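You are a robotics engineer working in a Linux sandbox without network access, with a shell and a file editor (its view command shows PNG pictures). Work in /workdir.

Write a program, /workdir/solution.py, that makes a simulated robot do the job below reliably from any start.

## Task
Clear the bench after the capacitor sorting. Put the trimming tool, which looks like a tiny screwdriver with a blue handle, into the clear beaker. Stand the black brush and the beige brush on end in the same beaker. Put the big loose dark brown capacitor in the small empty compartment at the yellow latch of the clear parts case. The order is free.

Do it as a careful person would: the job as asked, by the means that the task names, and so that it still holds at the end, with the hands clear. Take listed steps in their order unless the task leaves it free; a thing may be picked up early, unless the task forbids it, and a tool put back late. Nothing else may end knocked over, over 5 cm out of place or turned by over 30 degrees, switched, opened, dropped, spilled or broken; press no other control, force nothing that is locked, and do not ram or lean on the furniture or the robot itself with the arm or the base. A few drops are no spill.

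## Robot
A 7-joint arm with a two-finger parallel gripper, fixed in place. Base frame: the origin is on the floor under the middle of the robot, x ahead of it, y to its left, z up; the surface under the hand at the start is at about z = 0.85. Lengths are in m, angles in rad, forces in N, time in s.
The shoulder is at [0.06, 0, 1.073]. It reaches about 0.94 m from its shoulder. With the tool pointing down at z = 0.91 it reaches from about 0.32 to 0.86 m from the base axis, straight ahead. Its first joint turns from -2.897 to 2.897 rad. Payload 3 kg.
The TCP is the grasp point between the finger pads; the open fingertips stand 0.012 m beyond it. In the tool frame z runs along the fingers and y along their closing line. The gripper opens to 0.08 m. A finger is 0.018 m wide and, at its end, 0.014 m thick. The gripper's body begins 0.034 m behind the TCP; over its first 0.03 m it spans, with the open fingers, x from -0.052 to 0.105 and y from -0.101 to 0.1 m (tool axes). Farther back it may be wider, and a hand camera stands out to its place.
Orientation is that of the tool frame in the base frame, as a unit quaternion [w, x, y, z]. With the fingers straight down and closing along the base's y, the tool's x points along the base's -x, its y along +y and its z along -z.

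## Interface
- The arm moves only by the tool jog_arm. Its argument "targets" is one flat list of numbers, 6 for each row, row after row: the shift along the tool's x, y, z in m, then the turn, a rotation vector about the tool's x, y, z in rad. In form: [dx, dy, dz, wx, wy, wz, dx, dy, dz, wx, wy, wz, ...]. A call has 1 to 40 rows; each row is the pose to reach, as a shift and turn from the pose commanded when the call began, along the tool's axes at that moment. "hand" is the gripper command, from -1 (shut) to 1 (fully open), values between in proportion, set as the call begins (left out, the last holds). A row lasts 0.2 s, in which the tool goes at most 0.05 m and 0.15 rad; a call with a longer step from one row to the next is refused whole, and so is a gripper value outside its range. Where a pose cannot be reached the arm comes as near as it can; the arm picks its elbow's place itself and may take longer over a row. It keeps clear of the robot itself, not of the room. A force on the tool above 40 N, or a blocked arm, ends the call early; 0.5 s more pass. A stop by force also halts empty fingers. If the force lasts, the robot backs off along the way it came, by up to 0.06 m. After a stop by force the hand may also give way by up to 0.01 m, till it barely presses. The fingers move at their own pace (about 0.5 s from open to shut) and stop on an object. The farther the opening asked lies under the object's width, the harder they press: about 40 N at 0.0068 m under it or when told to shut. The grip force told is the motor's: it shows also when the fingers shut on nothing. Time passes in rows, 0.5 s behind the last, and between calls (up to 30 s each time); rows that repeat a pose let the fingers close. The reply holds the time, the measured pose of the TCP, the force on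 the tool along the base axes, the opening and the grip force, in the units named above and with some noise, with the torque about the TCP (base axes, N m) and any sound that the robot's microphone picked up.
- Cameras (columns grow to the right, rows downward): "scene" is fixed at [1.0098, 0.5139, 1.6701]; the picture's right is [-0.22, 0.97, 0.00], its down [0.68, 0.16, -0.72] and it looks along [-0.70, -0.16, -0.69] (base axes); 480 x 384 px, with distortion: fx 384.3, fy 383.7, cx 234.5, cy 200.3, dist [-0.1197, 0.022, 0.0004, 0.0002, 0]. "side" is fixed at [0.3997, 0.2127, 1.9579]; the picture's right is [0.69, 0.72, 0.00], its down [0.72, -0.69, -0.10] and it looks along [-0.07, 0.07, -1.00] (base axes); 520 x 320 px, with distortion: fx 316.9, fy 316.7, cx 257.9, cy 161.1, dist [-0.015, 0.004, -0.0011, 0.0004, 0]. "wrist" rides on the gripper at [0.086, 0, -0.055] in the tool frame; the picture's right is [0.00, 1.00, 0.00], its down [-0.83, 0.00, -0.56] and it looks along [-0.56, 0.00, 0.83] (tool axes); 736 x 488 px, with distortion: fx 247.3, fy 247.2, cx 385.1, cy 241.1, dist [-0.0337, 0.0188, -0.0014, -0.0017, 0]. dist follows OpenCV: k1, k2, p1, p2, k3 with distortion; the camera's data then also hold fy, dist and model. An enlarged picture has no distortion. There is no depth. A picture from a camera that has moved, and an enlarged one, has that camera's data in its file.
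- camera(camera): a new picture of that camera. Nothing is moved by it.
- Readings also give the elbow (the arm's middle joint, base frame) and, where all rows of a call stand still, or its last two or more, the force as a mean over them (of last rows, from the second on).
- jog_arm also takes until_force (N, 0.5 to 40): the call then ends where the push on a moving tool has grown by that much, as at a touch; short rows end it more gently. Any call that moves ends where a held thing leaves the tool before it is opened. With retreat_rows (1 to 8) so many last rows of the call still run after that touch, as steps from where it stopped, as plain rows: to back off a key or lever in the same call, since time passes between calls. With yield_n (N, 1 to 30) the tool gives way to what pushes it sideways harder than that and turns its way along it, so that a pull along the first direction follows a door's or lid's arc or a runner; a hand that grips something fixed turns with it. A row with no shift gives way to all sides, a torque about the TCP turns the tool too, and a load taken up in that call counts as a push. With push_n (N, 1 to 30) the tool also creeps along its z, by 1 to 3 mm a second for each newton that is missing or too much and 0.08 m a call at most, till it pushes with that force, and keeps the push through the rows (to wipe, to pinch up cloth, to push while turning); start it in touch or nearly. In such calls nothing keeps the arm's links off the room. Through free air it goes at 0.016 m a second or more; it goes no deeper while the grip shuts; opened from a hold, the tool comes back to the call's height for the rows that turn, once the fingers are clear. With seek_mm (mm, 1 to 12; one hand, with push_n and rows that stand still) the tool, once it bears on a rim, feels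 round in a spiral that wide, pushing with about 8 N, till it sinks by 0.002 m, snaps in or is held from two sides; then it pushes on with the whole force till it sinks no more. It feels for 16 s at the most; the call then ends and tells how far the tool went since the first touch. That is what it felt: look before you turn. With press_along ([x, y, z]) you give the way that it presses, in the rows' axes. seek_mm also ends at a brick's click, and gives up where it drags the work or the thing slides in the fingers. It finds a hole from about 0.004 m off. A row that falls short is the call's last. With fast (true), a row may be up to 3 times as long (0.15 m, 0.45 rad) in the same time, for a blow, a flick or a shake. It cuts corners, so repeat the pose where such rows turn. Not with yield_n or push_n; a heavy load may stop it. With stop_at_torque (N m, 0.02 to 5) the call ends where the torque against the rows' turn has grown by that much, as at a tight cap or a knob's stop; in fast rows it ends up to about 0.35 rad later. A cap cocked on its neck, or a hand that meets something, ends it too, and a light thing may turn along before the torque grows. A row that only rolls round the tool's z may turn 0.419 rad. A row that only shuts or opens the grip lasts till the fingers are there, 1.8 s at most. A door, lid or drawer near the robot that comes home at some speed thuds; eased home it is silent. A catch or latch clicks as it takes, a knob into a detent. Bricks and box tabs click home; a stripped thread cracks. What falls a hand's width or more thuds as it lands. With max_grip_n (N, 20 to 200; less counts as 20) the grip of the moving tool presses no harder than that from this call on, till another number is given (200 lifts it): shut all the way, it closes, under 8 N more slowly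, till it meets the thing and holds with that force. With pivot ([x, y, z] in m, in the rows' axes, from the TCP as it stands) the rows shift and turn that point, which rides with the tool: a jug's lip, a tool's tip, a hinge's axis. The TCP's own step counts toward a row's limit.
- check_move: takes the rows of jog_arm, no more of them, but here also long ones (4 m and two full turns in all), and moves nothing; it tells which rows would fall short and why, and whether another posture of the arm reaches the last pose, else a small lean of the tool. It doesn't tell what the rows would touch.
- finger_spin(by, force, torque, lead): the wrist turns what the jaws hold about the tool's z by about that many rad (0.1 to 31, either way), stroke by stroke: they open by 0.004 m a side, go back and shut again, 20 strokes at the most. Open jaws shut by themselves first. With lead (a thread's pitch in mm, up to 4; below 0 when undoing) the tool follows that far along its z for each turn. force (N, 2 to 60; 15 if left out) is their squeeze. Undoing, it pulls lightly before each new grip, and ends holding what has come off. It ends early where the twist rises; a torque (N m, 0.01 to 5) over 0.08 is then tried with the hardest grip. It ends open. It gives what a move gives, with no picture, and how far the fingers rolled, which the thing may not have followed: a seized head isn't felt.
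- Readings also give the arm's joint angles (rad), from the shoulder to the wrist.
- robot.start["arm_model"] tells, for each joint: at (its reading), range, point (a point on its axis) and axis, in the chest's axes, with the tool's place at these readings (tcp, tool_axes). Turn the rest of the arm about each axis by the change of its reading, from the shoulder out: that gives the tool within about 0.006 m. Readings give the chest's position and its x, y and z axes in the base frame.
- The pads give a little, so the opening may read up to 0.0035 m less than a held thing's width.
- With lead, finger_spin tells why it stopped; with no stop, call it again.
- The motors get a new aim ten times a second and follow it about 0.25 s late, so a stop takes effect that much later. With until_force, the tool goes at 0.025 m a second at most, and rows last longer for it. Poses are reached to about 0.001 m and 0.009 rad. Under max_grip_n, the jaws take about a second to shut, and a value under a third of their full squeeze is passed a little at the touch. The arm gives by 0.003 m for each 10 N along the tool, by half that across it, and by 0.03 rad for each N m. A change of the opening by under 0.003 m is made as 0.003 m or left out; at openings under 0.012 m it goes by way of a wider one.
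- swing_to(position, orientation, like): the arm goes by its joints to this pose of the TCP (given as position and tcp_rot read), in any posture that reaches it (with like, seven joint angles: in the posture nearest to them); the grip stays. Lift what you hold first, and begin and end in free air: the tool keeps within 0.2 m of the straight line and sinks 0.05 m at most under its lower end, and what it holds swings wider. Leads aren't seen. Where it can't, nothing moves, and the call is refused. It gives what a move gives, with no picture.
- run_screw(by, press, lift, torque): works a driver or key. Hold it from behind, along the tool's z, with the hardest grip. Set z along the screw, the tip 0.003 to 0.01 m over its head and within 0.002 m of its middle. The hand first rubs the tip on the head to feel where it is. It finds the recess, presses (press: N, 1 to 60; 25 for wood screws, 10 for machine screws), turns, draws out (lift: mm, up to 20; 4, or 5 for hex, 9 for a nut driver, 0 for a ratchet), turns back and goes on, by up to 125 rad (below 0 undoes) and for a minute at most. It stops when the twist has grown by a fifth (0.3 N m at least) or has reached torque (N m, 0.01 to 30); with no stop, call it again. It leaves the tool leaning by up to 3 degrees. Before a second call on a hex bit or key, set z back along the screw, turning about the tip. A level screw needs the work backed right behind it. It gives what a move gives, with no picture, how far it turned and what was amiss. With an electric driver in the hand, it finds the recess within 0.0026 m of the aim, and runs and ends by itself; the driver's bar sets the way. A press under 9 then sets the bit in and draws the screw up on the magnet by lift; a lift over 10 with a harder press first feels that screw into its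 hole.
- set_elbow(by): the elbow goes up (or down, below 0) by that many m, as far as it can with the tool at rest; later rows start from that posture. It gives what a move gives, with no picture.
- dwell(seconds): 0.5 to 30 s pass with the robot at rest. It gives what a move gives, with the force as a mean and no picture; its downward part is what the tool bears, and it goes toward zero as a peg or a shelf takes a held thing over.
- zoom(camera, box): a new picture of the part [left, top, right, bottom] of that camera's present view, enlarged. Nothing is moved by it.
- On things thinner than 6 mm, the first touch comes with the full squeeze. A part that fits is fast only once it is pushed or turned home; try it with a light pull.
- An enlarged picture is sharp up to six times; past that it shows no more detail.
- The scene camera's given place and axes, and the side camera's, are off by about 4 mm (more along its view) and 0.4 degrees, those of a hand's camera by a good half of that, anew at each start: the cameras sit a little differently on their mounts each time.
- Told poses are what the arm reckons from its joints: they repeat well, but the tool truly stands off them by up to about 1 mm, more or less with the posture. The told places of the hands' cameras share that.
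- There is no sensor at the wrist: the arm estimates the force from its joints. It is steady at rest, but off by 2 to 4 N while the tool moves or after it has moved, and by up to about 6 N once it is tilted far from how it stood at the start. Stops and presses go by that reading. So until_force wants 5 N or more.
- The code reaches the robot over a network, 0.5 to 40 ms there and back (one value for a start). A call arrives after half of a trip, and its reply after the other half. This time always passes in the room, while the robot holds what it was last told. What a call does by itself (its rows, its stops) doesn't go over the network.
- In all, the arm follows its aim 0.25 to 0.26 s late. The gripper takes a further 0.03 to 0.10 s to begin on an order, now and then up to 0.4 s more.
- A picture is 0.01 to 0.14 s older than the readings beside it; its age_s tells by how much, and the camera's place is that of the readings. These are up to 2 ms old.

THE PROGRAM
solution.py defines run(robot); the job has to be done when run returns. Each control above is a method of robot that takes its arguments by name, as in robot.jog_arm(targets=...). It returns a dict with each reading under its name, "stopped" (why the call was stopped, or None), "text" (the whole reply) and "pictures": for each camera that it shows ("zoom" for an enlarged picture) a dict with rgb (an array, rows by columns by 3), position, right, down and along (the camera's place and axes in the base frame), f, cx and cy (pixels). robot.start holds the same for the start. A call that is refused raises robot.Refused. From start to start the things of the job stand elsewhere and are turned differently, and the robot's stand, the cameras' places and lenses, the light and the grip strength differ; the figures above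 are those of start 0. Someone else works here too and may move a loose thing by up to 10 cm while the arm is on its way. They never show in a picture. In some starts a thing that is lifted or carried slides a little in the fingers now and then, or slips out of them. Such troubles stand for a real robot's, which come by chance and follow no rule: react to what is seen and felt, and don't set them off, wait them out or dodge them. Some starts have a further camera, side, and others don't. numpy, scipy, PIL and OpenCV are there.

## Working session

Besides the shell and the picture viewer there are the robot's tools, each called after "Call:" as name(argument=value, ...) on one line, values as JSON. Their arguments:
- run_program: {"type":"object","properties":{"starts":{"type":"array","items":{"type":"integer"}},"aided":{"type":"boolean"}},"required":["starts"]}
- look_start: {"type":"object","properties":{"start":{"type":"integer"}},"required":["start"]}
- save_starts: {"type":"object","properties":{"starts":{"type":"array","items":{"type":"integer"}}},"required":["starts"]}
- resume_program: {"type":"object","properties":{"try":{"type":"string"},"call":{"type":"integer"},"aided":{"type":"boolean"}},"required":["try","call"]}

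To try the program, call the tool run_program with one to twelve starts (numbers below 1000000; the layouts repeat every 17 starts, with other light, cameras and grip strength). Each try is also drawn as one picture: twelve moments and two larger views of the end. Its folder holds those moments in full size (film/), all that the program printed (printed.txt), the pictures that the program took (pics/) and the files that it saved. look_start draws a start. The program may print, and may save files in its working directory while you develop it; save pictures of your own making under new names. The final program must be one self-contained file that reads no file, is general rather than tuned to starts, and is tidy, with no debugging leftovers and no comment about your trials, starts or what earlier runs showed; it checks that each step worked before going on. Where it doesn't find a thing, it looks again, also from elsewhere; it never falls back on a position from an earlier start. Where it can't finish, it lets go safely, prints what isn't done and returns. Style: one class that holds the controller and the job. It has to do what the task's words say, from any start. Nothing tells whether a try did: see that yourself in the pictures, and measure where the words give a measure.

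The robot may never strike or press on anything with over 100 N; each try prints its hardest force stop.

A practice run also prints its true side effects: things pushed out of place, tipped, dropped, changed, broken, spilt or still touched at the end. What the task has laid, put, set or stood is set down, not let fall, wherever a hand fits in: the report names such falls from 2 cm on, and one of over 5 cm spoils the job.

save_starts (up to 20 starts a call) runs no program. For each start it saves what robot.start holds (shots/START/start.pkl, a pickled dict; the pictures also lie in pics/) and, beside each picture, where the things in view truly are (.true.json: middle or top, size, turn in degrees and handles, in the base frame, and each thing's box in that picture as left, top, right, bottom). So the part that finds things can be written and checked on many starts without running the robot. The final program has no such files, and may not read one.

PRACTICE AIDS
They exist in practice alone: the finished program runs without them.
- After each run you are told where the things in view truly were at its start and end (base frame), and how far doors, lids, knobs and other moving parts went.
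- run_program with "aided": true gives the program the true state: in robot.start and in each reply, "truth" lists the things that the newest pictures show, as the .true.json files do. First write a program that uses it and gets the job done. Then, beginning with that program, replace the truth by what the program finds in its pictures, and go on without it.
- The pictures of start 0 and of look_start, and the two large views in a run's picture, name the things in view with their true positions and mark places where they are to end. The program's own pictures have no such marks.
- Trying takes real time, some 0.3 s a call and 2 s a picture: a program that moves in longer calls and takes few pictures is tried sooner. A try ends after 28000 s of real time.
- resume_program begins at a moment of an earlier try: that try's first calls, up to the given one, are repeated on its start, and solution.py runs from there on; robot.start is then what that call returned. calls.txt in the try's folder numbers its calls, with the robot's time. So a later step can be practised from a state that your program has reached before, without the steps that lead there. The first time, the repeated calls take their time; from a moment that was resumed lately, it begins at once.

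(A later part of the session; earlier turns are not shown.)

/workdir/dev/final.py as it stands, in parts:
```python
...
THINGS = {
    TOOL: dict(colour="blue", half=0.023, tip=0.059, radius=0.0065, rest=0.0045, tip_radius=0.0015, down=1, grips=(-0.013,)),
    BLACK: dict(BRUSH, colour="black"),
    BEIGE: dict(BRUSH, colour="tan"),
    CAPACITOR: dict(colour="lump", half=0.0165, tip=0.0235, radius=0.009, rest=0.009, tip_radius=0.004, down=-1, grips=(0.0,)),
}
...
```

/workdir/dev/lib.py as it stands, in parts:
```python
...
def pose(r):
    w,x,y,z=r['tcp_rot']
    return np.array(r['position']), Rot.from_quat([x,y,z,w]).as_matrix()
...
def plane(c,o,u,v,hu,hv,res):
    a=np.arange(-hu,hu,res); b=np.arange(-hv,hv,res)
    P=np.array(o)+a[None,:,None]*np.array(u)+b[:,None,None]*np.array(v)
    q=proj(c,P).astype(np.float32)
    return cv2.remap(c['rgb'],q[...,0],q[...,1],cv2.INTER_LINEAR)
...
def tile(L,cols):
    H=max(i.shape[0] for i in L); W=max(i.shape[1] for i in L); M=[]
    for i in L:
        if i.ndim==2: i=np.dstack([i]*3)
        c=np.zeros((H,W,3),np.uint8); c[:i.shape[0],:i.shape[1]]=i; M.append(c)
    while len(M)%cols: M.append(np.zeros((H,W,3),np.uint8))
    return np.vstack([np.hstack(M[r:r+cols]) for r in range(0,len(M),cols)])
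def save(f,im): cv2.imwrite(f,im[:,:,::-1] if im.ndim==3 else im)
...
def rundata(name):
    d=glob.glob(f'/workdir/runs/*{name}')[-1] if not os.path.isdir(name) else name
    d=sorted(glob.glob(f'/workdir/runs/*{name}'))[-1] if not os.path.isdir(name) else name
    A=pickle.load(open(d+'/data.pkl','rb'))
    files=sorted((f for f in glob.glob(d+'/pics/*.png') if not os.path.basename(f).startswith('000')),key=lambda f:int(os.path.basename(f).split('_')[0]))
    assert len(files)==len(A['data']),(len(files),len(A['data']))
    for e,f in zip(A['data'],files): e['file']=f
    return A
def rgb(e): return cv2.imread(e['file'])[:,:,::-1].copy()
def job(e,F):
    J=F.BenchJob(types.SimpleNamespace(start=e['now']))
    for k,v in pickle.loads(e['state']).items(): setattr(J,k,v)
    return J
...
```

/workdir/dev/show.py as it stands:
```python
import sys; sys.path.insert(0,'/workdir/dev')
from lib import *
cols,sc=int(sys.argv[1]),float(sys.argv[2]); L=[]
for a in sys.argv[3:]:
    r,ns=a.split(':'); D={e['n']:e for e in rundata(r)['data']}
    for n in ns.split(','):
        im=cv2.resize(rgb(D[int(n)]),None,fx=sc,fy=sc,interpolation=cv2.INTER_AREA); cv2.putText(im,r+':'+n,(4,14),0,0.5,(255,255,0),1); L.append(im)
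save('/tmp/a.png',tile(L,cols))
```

```bash
cd /workdir; echo 28; awk '$1>=50' runs/007_start28/log.txt | cut -c1-210 | grep -vE "inhand err mm \[-?[01]\.[0-9], -?[01]\.[0-9], -?[01]\.[0-9]\]" | head -70; echo 33; grep -B6 -A6 STOP runs/007_start33/log.txt | cut -c1-260; echo 31; grep -B3 -A4 NOCONF runs/007_start31/log.txt | cut -c1-200; echo slides; for s in 28 29 30 31 32 33 34 35; do grep inhand runs/007_start$s/log.txt | grep -vE "inhand err mm \[-?[0-2]\.[0-9], -?[01]\.[0-9], -?[01]\.[0-9]\]" | grep -v "w 0.01[67]" | cut -c1-120 | head -3| sed "s/^/$s /"; done
```

```text
28
 50    72    short: row 10 (row 10: the arm would meet the robot's body; short by 0.0 m and 0.14 rad; another posture of the arm reaches the last pose)
 51    72    short: row 10 (row 10: the arm would meet the robot's body; short by 0.0 m and 0.122 rad; another posture of the arm reaches the last pose)
 52    72    short: row 10 (row 10: the arm would meet the robot's body; short by 0.0 m and 0.14 rad; another posture of the arm reaches the last pose)
 52    72 GRASP black brush (False,) None
 53    72 GRASP black brush (True,) ([0.256, 0.459, 0.863, 4.726, 0.0], 0.0, 0.03, -0.98)
 55    74  confirm black brush 0.94 err [-0.3, 1.8]
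 58    79  sink [0.255, 0.462, 0.863, 4.725, 0.0] short 0.3 q [0.6, 0.3, 0.5, 2.4, -0.3, 0.5, -0.2] F [0.0, -1.7, 1.0]
 59    80  grip 0.009 42.4 [-1.2, -0.9, 1.0]
 61    82 LAY DOWN
 65    83    STOP jog_arm stopped in row 15: the held thing left the tool; the commanded pose is now the measured one [0.1643, 0.48, 0.8855] [0.4, -0.3, -0.8] 0.0
 65    86 RECOVER RuntimeError('it slipped from the fingers') [0.164, 0.48, 0.886, 3.37, -0.002]
 66    87  grip 0.008 0.1 [0.0, -0.5, 0.0]
 69    91  spot black brush 0.91 err [-0.6, -1.1] moved 11
 69    91  confirm beaker 0.55 err [2.8, -0.9]
 70    91 GRASP black brush (False,) ([0.133, 0.458, 0.866, 6.689, 0.7], 0.0445, 0.03, -2.33)
 72    97  confirm black brush 0.81 err [-1.1, -0.8]
 75   102  sink [0.133, 0.458, 0.866, 6.694, 0.7] short -0.2 q [0.9, 0.2, 0.7, 2.5, -1.5, 0.7, -0.7] F [0.6, -1.0, 2.9]
 76   103  grip 0.009 41.8 [0.6, -1.0, 2.9]
 78   105  place [(5.16, -0.7, 2.0, 5), (5.46, -0.7, 2.0, 5), (5.76, -0.7, 2.0, 5), (6.06, -0.7, 2.0, 5)] [2.0, -4.0, 10.0]
 82   110  confirm beaker 0.72 err [-0.4, 1.5]
 88   118  sink [0.348, 0.3, 0.954, 5.157, -0.702] short -0.0 q [0.7, -0.2, -0.1, 2.7, 1.0, 0.8, -2.2] F [-1.4, 2.7, 3.9]
 89   119  grip 0.016 0.1 [-1.3, 2.6, 4.0]
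 93   125  spot beaker 0.89 err [-0.1, 1.4] moved 0
 97   130  confirm beaker 0.67 err [1.0, 0.7]
 97   130  standing trimming tool 0.32 err [0.0, -1.0, 3.0] lean 41 true tilt 56
 97   130  standing black brush 0.6 err [1.0, -1.0, -1.0] lean 28 true tilt 61
 97   130  absent beige brush 0.0
 99   133  spot beige brush 0.69 err [0.8, 0.2] moved 1
 99   133  confirm beaker 0.68 err [-1.3, 1.3]
100   133    short: row 12 (row 12: the arm would meet the robot's body; short by 0.149 m and 0.0 rad; another posture of the arm reaches the last pose)
101   133 GRASP beige brush (False,) ([0.406, 0.133, 0.866, 7.0, 0.56], 0.0445, 0.03, 0.26)
103   139  confirm beige brush 0.73 err [0.7, 1.0]
106   144  sink [0.406, 0.134, 0.866, 6.996, 0.56] short 0.7 q [0.1, 0.1, -0.0, 3.0, -0.7, -0.6, -3.1] F [-0.7, -0.6, 1.3]
107   145  grip 0.009 41.8 [-0.7, -0.6, 1.2]
109   146    inhand err mm [22.1, -0.1, 13.7] true tilt 0 yaw 41.0 est 0 -139 w 0.009 z 0.896
109   146  place [(6.36, -0.84, 2.6, 18), (6.06, -0.84, 3.4, 19), (5.76, -0.84, 7.2, 25), (5.16, -0.84, 11.7, 27)] [14.0, 0.0, 9.0]
112   148    inhand err mm [22.0, 0.3, 13.2] true tilt 0 yaw 41.0 est 0 -139 w 0.009 z 0.912
114   153    inhand err mm [20.9, -0.4, 16.1] true tilt 69 yaw 4.0 est 66 -176 w 0.009 z 1.063
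115   153    inhand err mm [20.9, -0.4, 16.1] true tilt 69 yaw 4.0 est 66 -176 w 0.009 z 1.063
115   153  confirm beaker 0.52 err [-2.5, -0.1]
117   155    inhand err mm [20.5, 0.3, 16.0] true tilt 84 yaw 6.0 est 81 -174 w 0.009 z 1.062
118   155    STOP jog_arm stopped in row 6: the force on the tool changed by as much as was asked; the commanded pose now lies on the row's line, as far along as the tool got [0.3592, 0.3051, 1.0416] [-0.1, 2.8
119   157    inhand err mm [20.7, -0.4, 16.6] true tilt 83 yaw 3.0 est 81 -176 w 0.009 z 1.042
119   157  sink [0.36, 0.304, 0.953, 6.359, -0.837] short 89.0 q [1.5, 0.2, -0.9, 2.0, 0.5, 1.8, -2.8] F [-0.1, 2.8, 1.6]
121   158    inhand err mm [20.8, 0.7, 16.6] true tilt 83 yaw 3.0 est 81 -176 w 0.009 z 1.063
121   158  place [(6.36, -0.84, 2.6, 18), (6.06, -0.84, 3.4, 19), (5.76, -0.84, 7.2, 25), (5.16, -0.84, 11.7, 27)] [14.0, 0.0, 9.0]
124   160    inhand err mm [20.7, 0.4, 16.1] true tilt 69 yaw 4.0 est 66 -176 w 0.009 z 1.063
125   160    inhand err mm [20.7, 0.4, 16.1] true tilt 69 yaw 4.0 est 66 -176 w 0.009 z 1.063
125   160  NOCONFIRM beaker [0.42] [0.346, 0.304, 0.944] true [0.322, 0.302, 0.897]
127   163    inhand err mm [21.0, -0.1, 15.9] true tilt 15 yaw -13.0 est 12 167 w 0.009 z 1.069
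128   163    inhand err mm [20.0, 0.1, 15.6] true tilt 15 yaw -13.0 est 12 167 w 0.009 z 1.069
128   163  spot beaker 0.72 err [-1.4, 0.1] moved 25
128   163  place [(6.1, -0.84, 4.9, 22), (6.4, -0.84, 4.0, 23), (5.8, -0.84, 7.2, 26), (5.2, -0.84, 11.7, 27)] [14.0, 0.0, 11.0]
131   166    inhand err mm [19.0, 0.5, 18.2] true tilt 72 yaw -10.0 est 66 170 w 0.009 z 1.066
132   166    inhand err mm [19.0, 0.5, 18.2] true tilt 72 yaw -10.0 est 66 170 w 0.009 z 1.066
132   166  confirm beaker 0.48 err [0.0, 0.8]
134   167    inhand err mm [19.3, -0.2, 18.5] true tilt 86 yaw -6.0 est 80 172 w 0.009 z 1.065
135   167    STOP jog_arm stopped in row 6: the force on the tool changed by as much as was asked; the commanded pose now lies on the row's line, as far along as the tool got [0.3339, 0.3015, 1.0418] [0.4, 0.0,
136   169    inhand err mm [19.2, 0.5, 18.6] true tilt 86 yaw -17.0 est 81 167 w 0.009 z 1.042
136   169  sink [0.334, 0.302, 0.955, 6.101, -0.837] short 86.9 q [1.6, -0.0, -1.0, 2.2, 0.5, 1.6, -2.5] F [0.4, 0.0, 3.0]
138   170    inhand err mm [18.6, 0.3, 18.1] true tilt 86 yaw -14.0 est 80 168 w 0.009 z 1.064
138   170  place [(6.1, -0.84, 4.9, 22), (6.4, -0.84, 4.0, 23), (5.8, -0.84, 7.2, 26), (5.2, -0.84, 11.7, 27)] [14.0, 0.0, 11.0]
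141   172    inhand err mm [18.8, 0.0, 18.5] true tilt 72 yaw -9.0 est 67 170 w 0.009 z 1.066
142   172    inhand err mm [18.8, 0.0, 18.5] true tilt 72 yaw -9.0 est 67 170 w 0.009 z 1.066
142   172  NOCONFIRM beaker [0.39] [0.32, 0.302, 0.944] true [0.29, 0.308, 0.897]
144   174    inhand err mm [19.7, -0.3, 18.1] true tilt 18 yaw -11.0 est 12 169 w 0.009 z 1.069
145   174    inhand err mm [19.7, -0.3, 18.1] true tilt 18 yaw -11.0 est 12 169 w 0.009 z 1.069
145   174  spot beaker 0.69 err [0.0, 0.4] moved 30
145   174  place [(6.17, -0.84, 4.9, 18), (6.47, -0.84, 2.9, 20), (5.87, -0.84, 4.9, 22), (5.27, -0.84, 11.7, 27)] [16.0, -2.0, 11.0]
148   178    inhand err mm [19.3, -0.3, 18.6] true tilt 72 yaw -7.0 est 67 174 w 0.009 z 1.065
33
 12    26  spot latch 0.86 err [1.0, -0.4] moved 1
 14    30  spot beaker 0.95 err [-0.2, 0.2] moved 0
 16    34  spot trimming tool 0.86 err [-1.2, 0.6] moved 3
 17    34 GRASP trimming tool (False,) ([0.016, 0.489, 0.866, 2.749, 0.7], -0.013, 0.033, -1.06)
 19    39  confirm trimming tool 0.93 err [0.4, 0.5]
 22    44  sink [0.018, 0.489, 0.866, 2.748, 0.7] short 0.1 q [1.1, 0.2, 0.5, 2.5, 1.2, 0.6, 0.8] F [1.3, 1.3, 1.7]
 23    44    STOP jog_arm stopped in row 1: the force on the tool passed its limit at 40 N (the readings are from after the stop); the commanded pose is now the measured one [0.018, 0.4897, 0.8659] [0.0, 1.0, 3.0] 0.022
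 23    45  grip 0.022 0.1 [0.0, 1.0, 3.0]
 23    45 RECOVER RuntimeError('the fingers did not close on it') [0.018, 0.49, 0.866, 2.75, 0.697]
 24    46  grip 0.03 0.1 [1.4, 0.7, 1.7]
 27    52  spot trimming tool 0.88 err [-0.5, 0.3] moved 0
 28    52 GRASP trimming tool (False,) ([0.017, 0.49, 0.866, 2.746, 0.7], -0.013, 0.033, -1.06)
 30    55  confirm trimming tool 0.94 err [0.2, -0.1]
31
 46    66  absent beige brush -0.24
 48    70  spot black brush 0.7 err [-11.0, 1.5] moved 13
 49    70 GRASP black brush (False,) ([0.303, 0.45, 0.866, 2.979, 0.56], 0.0445, 0.03, -1.63)
 51    73  NOCONFIRM black brush [0.79] [0.26, 0.457, 0.855] true [0.271, 0.456, 0.855]
 51    73 RECOVER RuntimeError('it is no longer under the hand') [0.303, 0.45, 0.926, 2.977, 0.56]
 54    77  spot black brush 0.9 err [-0.2, -1.2] moved 11
 54    77  confirm beaker 0.61 err [1.4, -2.9]
 55    77 GRASP black brush (False,) ([0.226, 0.461, 0.866, 6.134, 0.7], 0.0445, 0.03, -2.35)
slides
28  30    48    inhand err mm [0.2, -0.4, 3.2] true tilt 70 yaw -48.0 est 67 -48 w 0.012 z 1.052
28  31    48    inhand err mm [0.2, -0.4, 3.2] true tilt 70 yaw -48.0 est 67 -48 w 0.012 z 1.052
28  33    50    inhand err mm [0.2, -0.2, 2.9] true tilt 76 yaw -46.0 est 73 -46 w 0.012 z 1.053
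30  87   126    inhand err mm [29.9, 0.7, -0.3] true tilt 0 yaw 175.0 est 0 -5 w 0.009 z 0.893
30  90   127    inhand err mm [29.8, -0.2, 0.1] true tilt 0 yaw 175.0 est 0 -5 w 0.009 z 0.904
30  92   130    inhand err mm [29.9, -0.5, -0.2] true tilt 0 yaw 121.0 est 0 -59 w 0.009 z 0.886
33  90   116    inhand err mm [-8.6, 0.6, 8.7] true tilt 7 yaw 159.0 est 0 159 w 0.009 z 0.897
33  93   118    inhand err mm [-7.8, 0.2, 8.9] true tilt 7 yaw 159.0 est 0 159 w 0.009 z 0.912
33  95   123    inhand err mm [-8.4, 0.3, 9.3] true tilt 85 yaw 73.0 est 74 74 w 0.009 z 1.064
```

```bash
cd /workdir; awk '$1>=80 && $1<=112' runs/007_start33/log.txt | cut -c1-170; grep inhand runs/007_start33/log.txt | head -8 | cut -c1-120;  grep inhand runs/007_start28/log.txt | head -7 | cut -c1-120; grep -h standing runs/007_*/log.txt | awk '{printf "%s %s %s%s%s | ", $4,$6,$8,$9,$10} END{print ""}'; grep -h absent runs/007_*/log.txt | awk '{printf "%s %s | ", $4,$6} END{print ""}'; grep -h "confirm beaker" runs/007_*/log.txt | awk '{print $5}' | sort -n | head -8 | xargs; rm /tmp/a.png; python3 dev/show.py 3 0.75 start33:19,27,90,95 start28:109,115
```

```text
 81   106  spot beige brush 0.93 err [-0.3, 0.4] moved 0
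 82   106 GRASP beige brush (False,) ([0.186, 0.318, 0.866, 5.911, 0.7], 0.0445, 0.03, -2.26)
 84   109  confirm beige brush 0.94 err [0.1, 0.2]
 87   114  sink [0.187, 0.318, 0.866, 5.91, 0.7] short 0.3 q [1.0, -0.0, 0.5, 2.7, -0.9, 0.9, -0.5] F [-1.1, -2.0, -0.6]
 88   115  grip 0.009 43.8 [-1.1, -2.1, -0.5]
 90   116    inhand err mm [-8.6, 0.6, 8.7] true tilt 7 yaw 159.0 est 0 159 w 0.009 z 0.897
 90   116  place [(4.45, -0.7, 2.0, 4), (4.15, -0.7, 2.0, 4), (4.75, -0.7, 2.0, 5), (5.05, -0.7, 2.0, 5)] [0.0, -6.0, 11.0]
 93   118    inhand err mm [-7.8, 0.2, 8.9] true tilt 7 yaw 159.0 est 0 159 w 0.009 z 0.912
 95   123    inhand err mm [-8.4, 0.3, 9.3] true tilt 85 yaw 73.0 est 74 74 w 0.009 z 1.064
 96   123    inhand err mm [-8.4, 0.3, 9.3] true tilt 85 yaw 73.0 est 74 74 w 0.009 z 1.064
 96   123  confirm beaker 0.67 err [0.5, 2.0]
 98   124    inhand err mm [-8.4, -0.7, 9.3] true tilt 91 yaw -97.0 est 80 74 w 0.009 z 1.065
100   128    inhand err mm [-7.5, 0.4, 9.0] true tilt 90 yaw -93.0 est 80 74 w 0.009 z 0.965
102   130    inhand err mm [-8.1, -0.6, 9.0] true tilt 91 yaw -130.0 est 81 76 w 0.009 z 0.956
102   130  sink [0.523, 0.194, 0.955, 4.449, -0.698] short 0.6 q [0.9, -0.0, -0.6, 2.5, 1.2, 0.6, -2.0] F [-0.6, -0.4, 0.8]
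103   132  grip 0.016 0.0 [-0.4, -0.9, -0.4]
107   138  spot beaker 0.94 err [-0.5, 0.3] moved 4
111   143  confirm beaker 0.72 err [-1.7, 0.1]
111   143  standing trimming tool 0.38 err [-0.0, 11.0, 2.0] lean 6 true tilt 80
111   143  absent black brush 0.08
111   143  standing beige brush 0.5 err [-1.0, -1.0, 1.0] lean 1 true tilt 90
 36    63    inhand err mm [0.2, -0.5, -0.1] true tilt 1 yaw 157.0 est 0 157 w 0.012 z 0.896
 39    64    inhand err mm [0.2, -0.4, -0.6] true tilt 1 yaw 157.0 est 0 157 w 0.012 z 0.911
 41    70    inhand err mm [1.2, 0.0, -0.0] true tilt 73 yaw -86.0 est 73 -88 w 0.012 z 1.054
 42    70    inhand err mm [1.2, 0.0, -0.0] true tilt 73 yaw -86.0 est 73 -88 w 0.012 z 1.054
 44    74    inhand err mm [1.6, -0.5, -0.5] true tilt 73 yaw -86.0 est 73 -88 w 0.012 z 0.953
 46    76    inhand err mm [1.3, -0.3, 0.1] true tilt 73 yaw -87.0 est 73 -88 w 0.012 z 0.943
 90   116    inhand err mm [-8.6, 0.6, 8.7] true tilt 7 yaw 159.0 est 0 159 w 0.009 z 0.897
 93   118    inhand err mm [-7.8, 0.2, 8.9] true tilt 7 yaw 159.0 est 0 159 w 0.009 z 0.912
 25    41    inhand err mm [1.1, -0.3, 1.0] true tilt 1 yaw 172.0 est 0 172 w 0.012 z 0.896
 28    42    inhand err mm [0.8, -0.3, -0.3] true tilt 1 yaw 172.0 est 0 172 w 0.012 z 0.928
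 30    48    inhand err mm [0.2, -0.4, 3.2] true tilt 70 yaw -48.0 est 67 -48 w 0.012 z 1.052
 31    48    inhand err mm [0.2, -0.4, 3.2] true tilt 70 yaw -48.0 est 67 -48 w 0.012 z 1.052
 33    50    inhand err mm [0.2, -0.2, 2.9] true tilt 76 yaw -46.0 est 73 -46 w 0.012 z 1.053
 35    54    inhand err mm [0.6, 0.3, 2.7] true tilt 75 yaw -49.0 est 73 -48 w 0.012 z 0.952
 37    56    inhand err mm [0.2, 0.0, 2.4] true tilt 76 yaw -48.0 est 73 -48 w 0.012 z 0.943
trimming 0.55 [0.0,4.0,2.0] | trimming 0.32 [0.0,-1.0,3.0] | black 0.6 [1.0,-1.0,-1.0] | trimming 0.64 [1.0,2.0,4.0] | trimming 0.43 [0.0,-1.0,2.0] | beige 0.81 [-1.0,-0.0,-1.0] | trimming 0.45 [-2.0,3.0,2.0] | trimming 0.43 [-2.0,-2.0,2.0] | black 0.69 [1.0,-0.0,-1.0] | trimming 0.24 [-6.0,6.0,1.0] | black 0.56 [2.0,-1.0,-0.0] | beige 0.68 [2.0,-0.0,-1.0] | trimming 0.53 [-3.0,3.0,2.0] | trimming 0.2 [-2.0,3.0,-2.0] | black 0.66 [2.0,-1.0,-1.0] | trimming 0.25 [-5.0,8.0,2.0] | black 0.45 [2.0,-1.0,-1.0] | beige 0.57 [2.0,0.0,-1.0] | trimming 0.44 [1.0,4.0,1.0] | trimming 0.32 [11.0,8.0,3.0] | beige 0.78 [0.0,-2.0,-1.0] | trimming 0.65 [-2.0,2.0,2.0] | trimming 0.38 [-0.0,11.0,2.0] | beige 0.5 [-1.0,-1.0,1.0] | black 0.73 [-0.0,-0.0,-1.0] | black 0.34 [-0.0,-1.0,-2.0] | beige 0.6 [1.0,-2.0,-0.0] | trimming 0.69 [-1.0,1.0,2.0] | trimming 0.36 [1.0,-3.0,-0.0] | black 0.6 [0.0,-1.0,-0.0] | trimming 0.23 [0.0,3.0,7.0] | black 0.61 [1.0,-1.0,-0.0] | beige 0.39 [0.0,-1.0,-0.0] | 
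black -0.06 | beige -0.2 | beige 0.0 | black -0.1 | beige -0.25 | black 0.09 | black -0.14 | beige -0.22 | beige -0.0 | black -0.09 | beige -0.24 | beige -0.0 | black -0.08 | beige -0.23 | black 0.02 | black -0.13 | beige -0.24 | black 0.08 | trimming 0.0 | beige -0.0 | trimming 0.0 | black -0.13 | beige -0.22 | beige -0.0 | 
0.36 0.37 0.46 0.48 0.5 0.52 0.53 0.54
```

View /tmp/a.png

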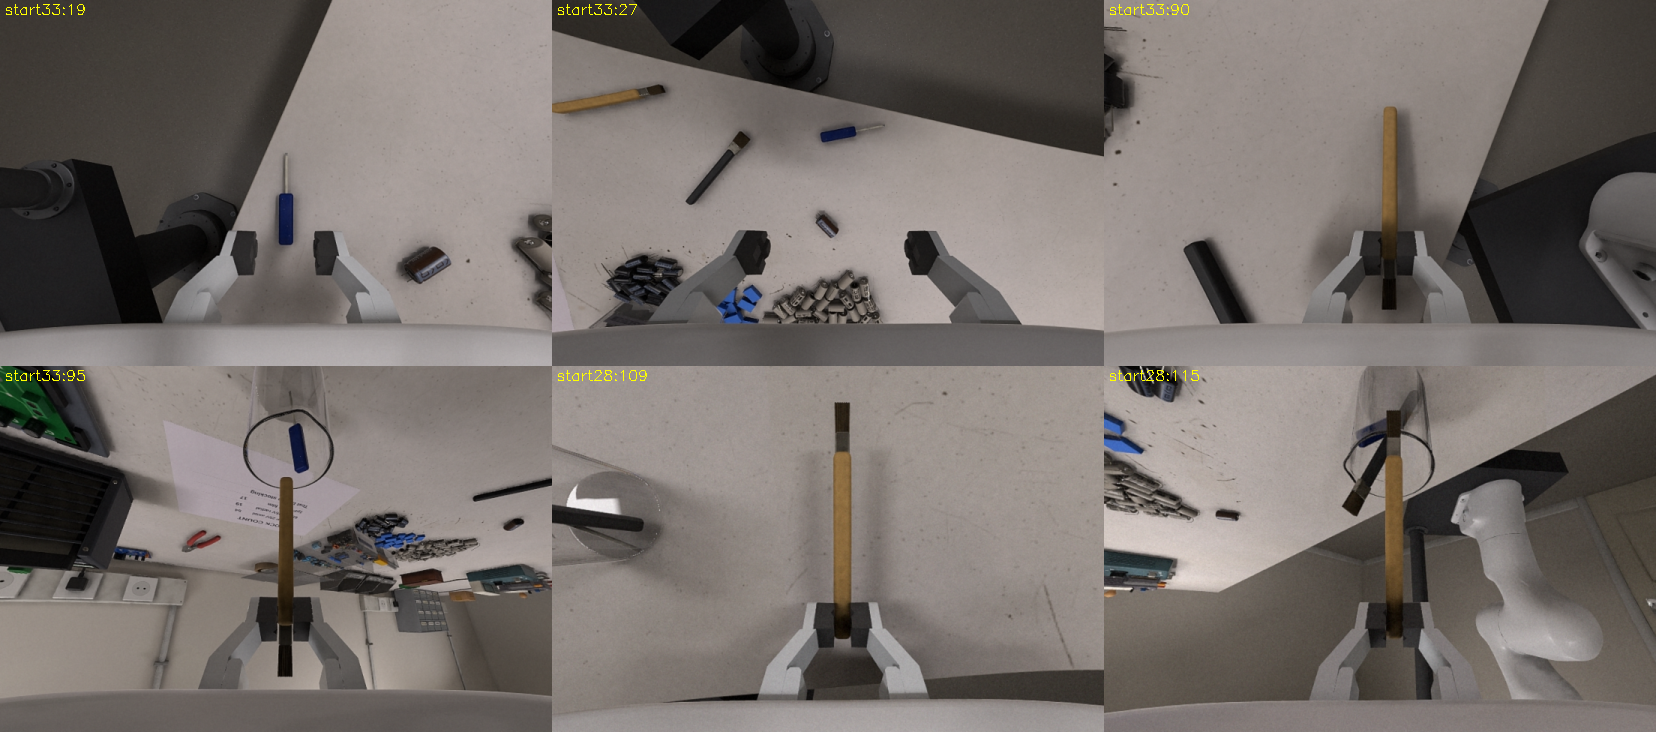

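```bash
cd /workdir; cat > dev/heldset.py <<'E'
import sys; sys.path.insert(0,'/workdir/dev')
from lib import *
TRUE = {'trimming tool': ('trimming tool', -0.018), 'black brush': ('board brush', -0.0135), 'beige brush': ('flux brush', -0.0135), 'capacitor': ('4700 microfarad radial capacitor', -0.0035)}
def heldset(pattern, tags=None):
    for d in sorted(glob.glob('/workdir/runs/'+pattern)):
        if not os.path.exists(d+'/data.pkl'): continue
        for e in rundata(d)['data']:
            h=pickle.loads(e['state'])['held']
            if not h or TRUE[h['name']][0] not in e['truth']: continue
            t=e['truth'][TRUE[h['name']][0]]; p,R=pose(e['now'])
            a,b=np.radians([t['yaw'],t['tilt']])
            c=[np.array([np.cos(a)*np.cos(b),np.sin(a)*np.cos(b),s*np.sin(b)])@R for s in (1,-1)]
            al=max(c,key=lambda v:abs(v@h['along']))
            yield d,e,h,(np.array(t['centre'])-p)@R+TRUE[h['name']][1]*al,al
E
cat > /tmp/e.py <<'E'
import sys; sys.path.insert(0,'/workdir/dev')
from heldset import *
import final as F
L={n:[] for n in F.THINGS}; seen={}
for d,e,h,c,al in heldset('007*'):
    n=h['name']; k=(d,n); seen[k]=seen.get(k,0)+1
    if seen[k] not in (1,4) or len(L[n])>=8 or d[-2:] in ('29','32'): continue
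    J=job(e,F); p,R=pose(e['now']); pic=dict(e['pic'],rgb=rgb(e),position=e['pic']['position']+R@J.mount)
    im=plane(pic,p+R@c+R@al*0.01,R@al,R[:,1],0.08,0.012,0.0002); im=(255*(im/255)**0.6).astype(np.uint8)
    sh=F.THINGS[n]
    for s in (-sh['half'],sh['half'],sh['tip']): x=int((s+0.07)/0.0002); im[:12,x]=im[-12:,x]=(255,0,0)
    for t in (-1,1): y=int((0.012+t*sh['radius'])/0.0002); im[y,::12]=(0,255,0)
    L[n].append(im)
save('/tmp/a.png',tile(L[F.TOOL]+L[F.BLACK]+L[F.BEIGE]+L[F.CAPACITOR][:2],2))
E
rm /tmp/a.png; python3 /tmp/e.py
```

```text
(no output)
```

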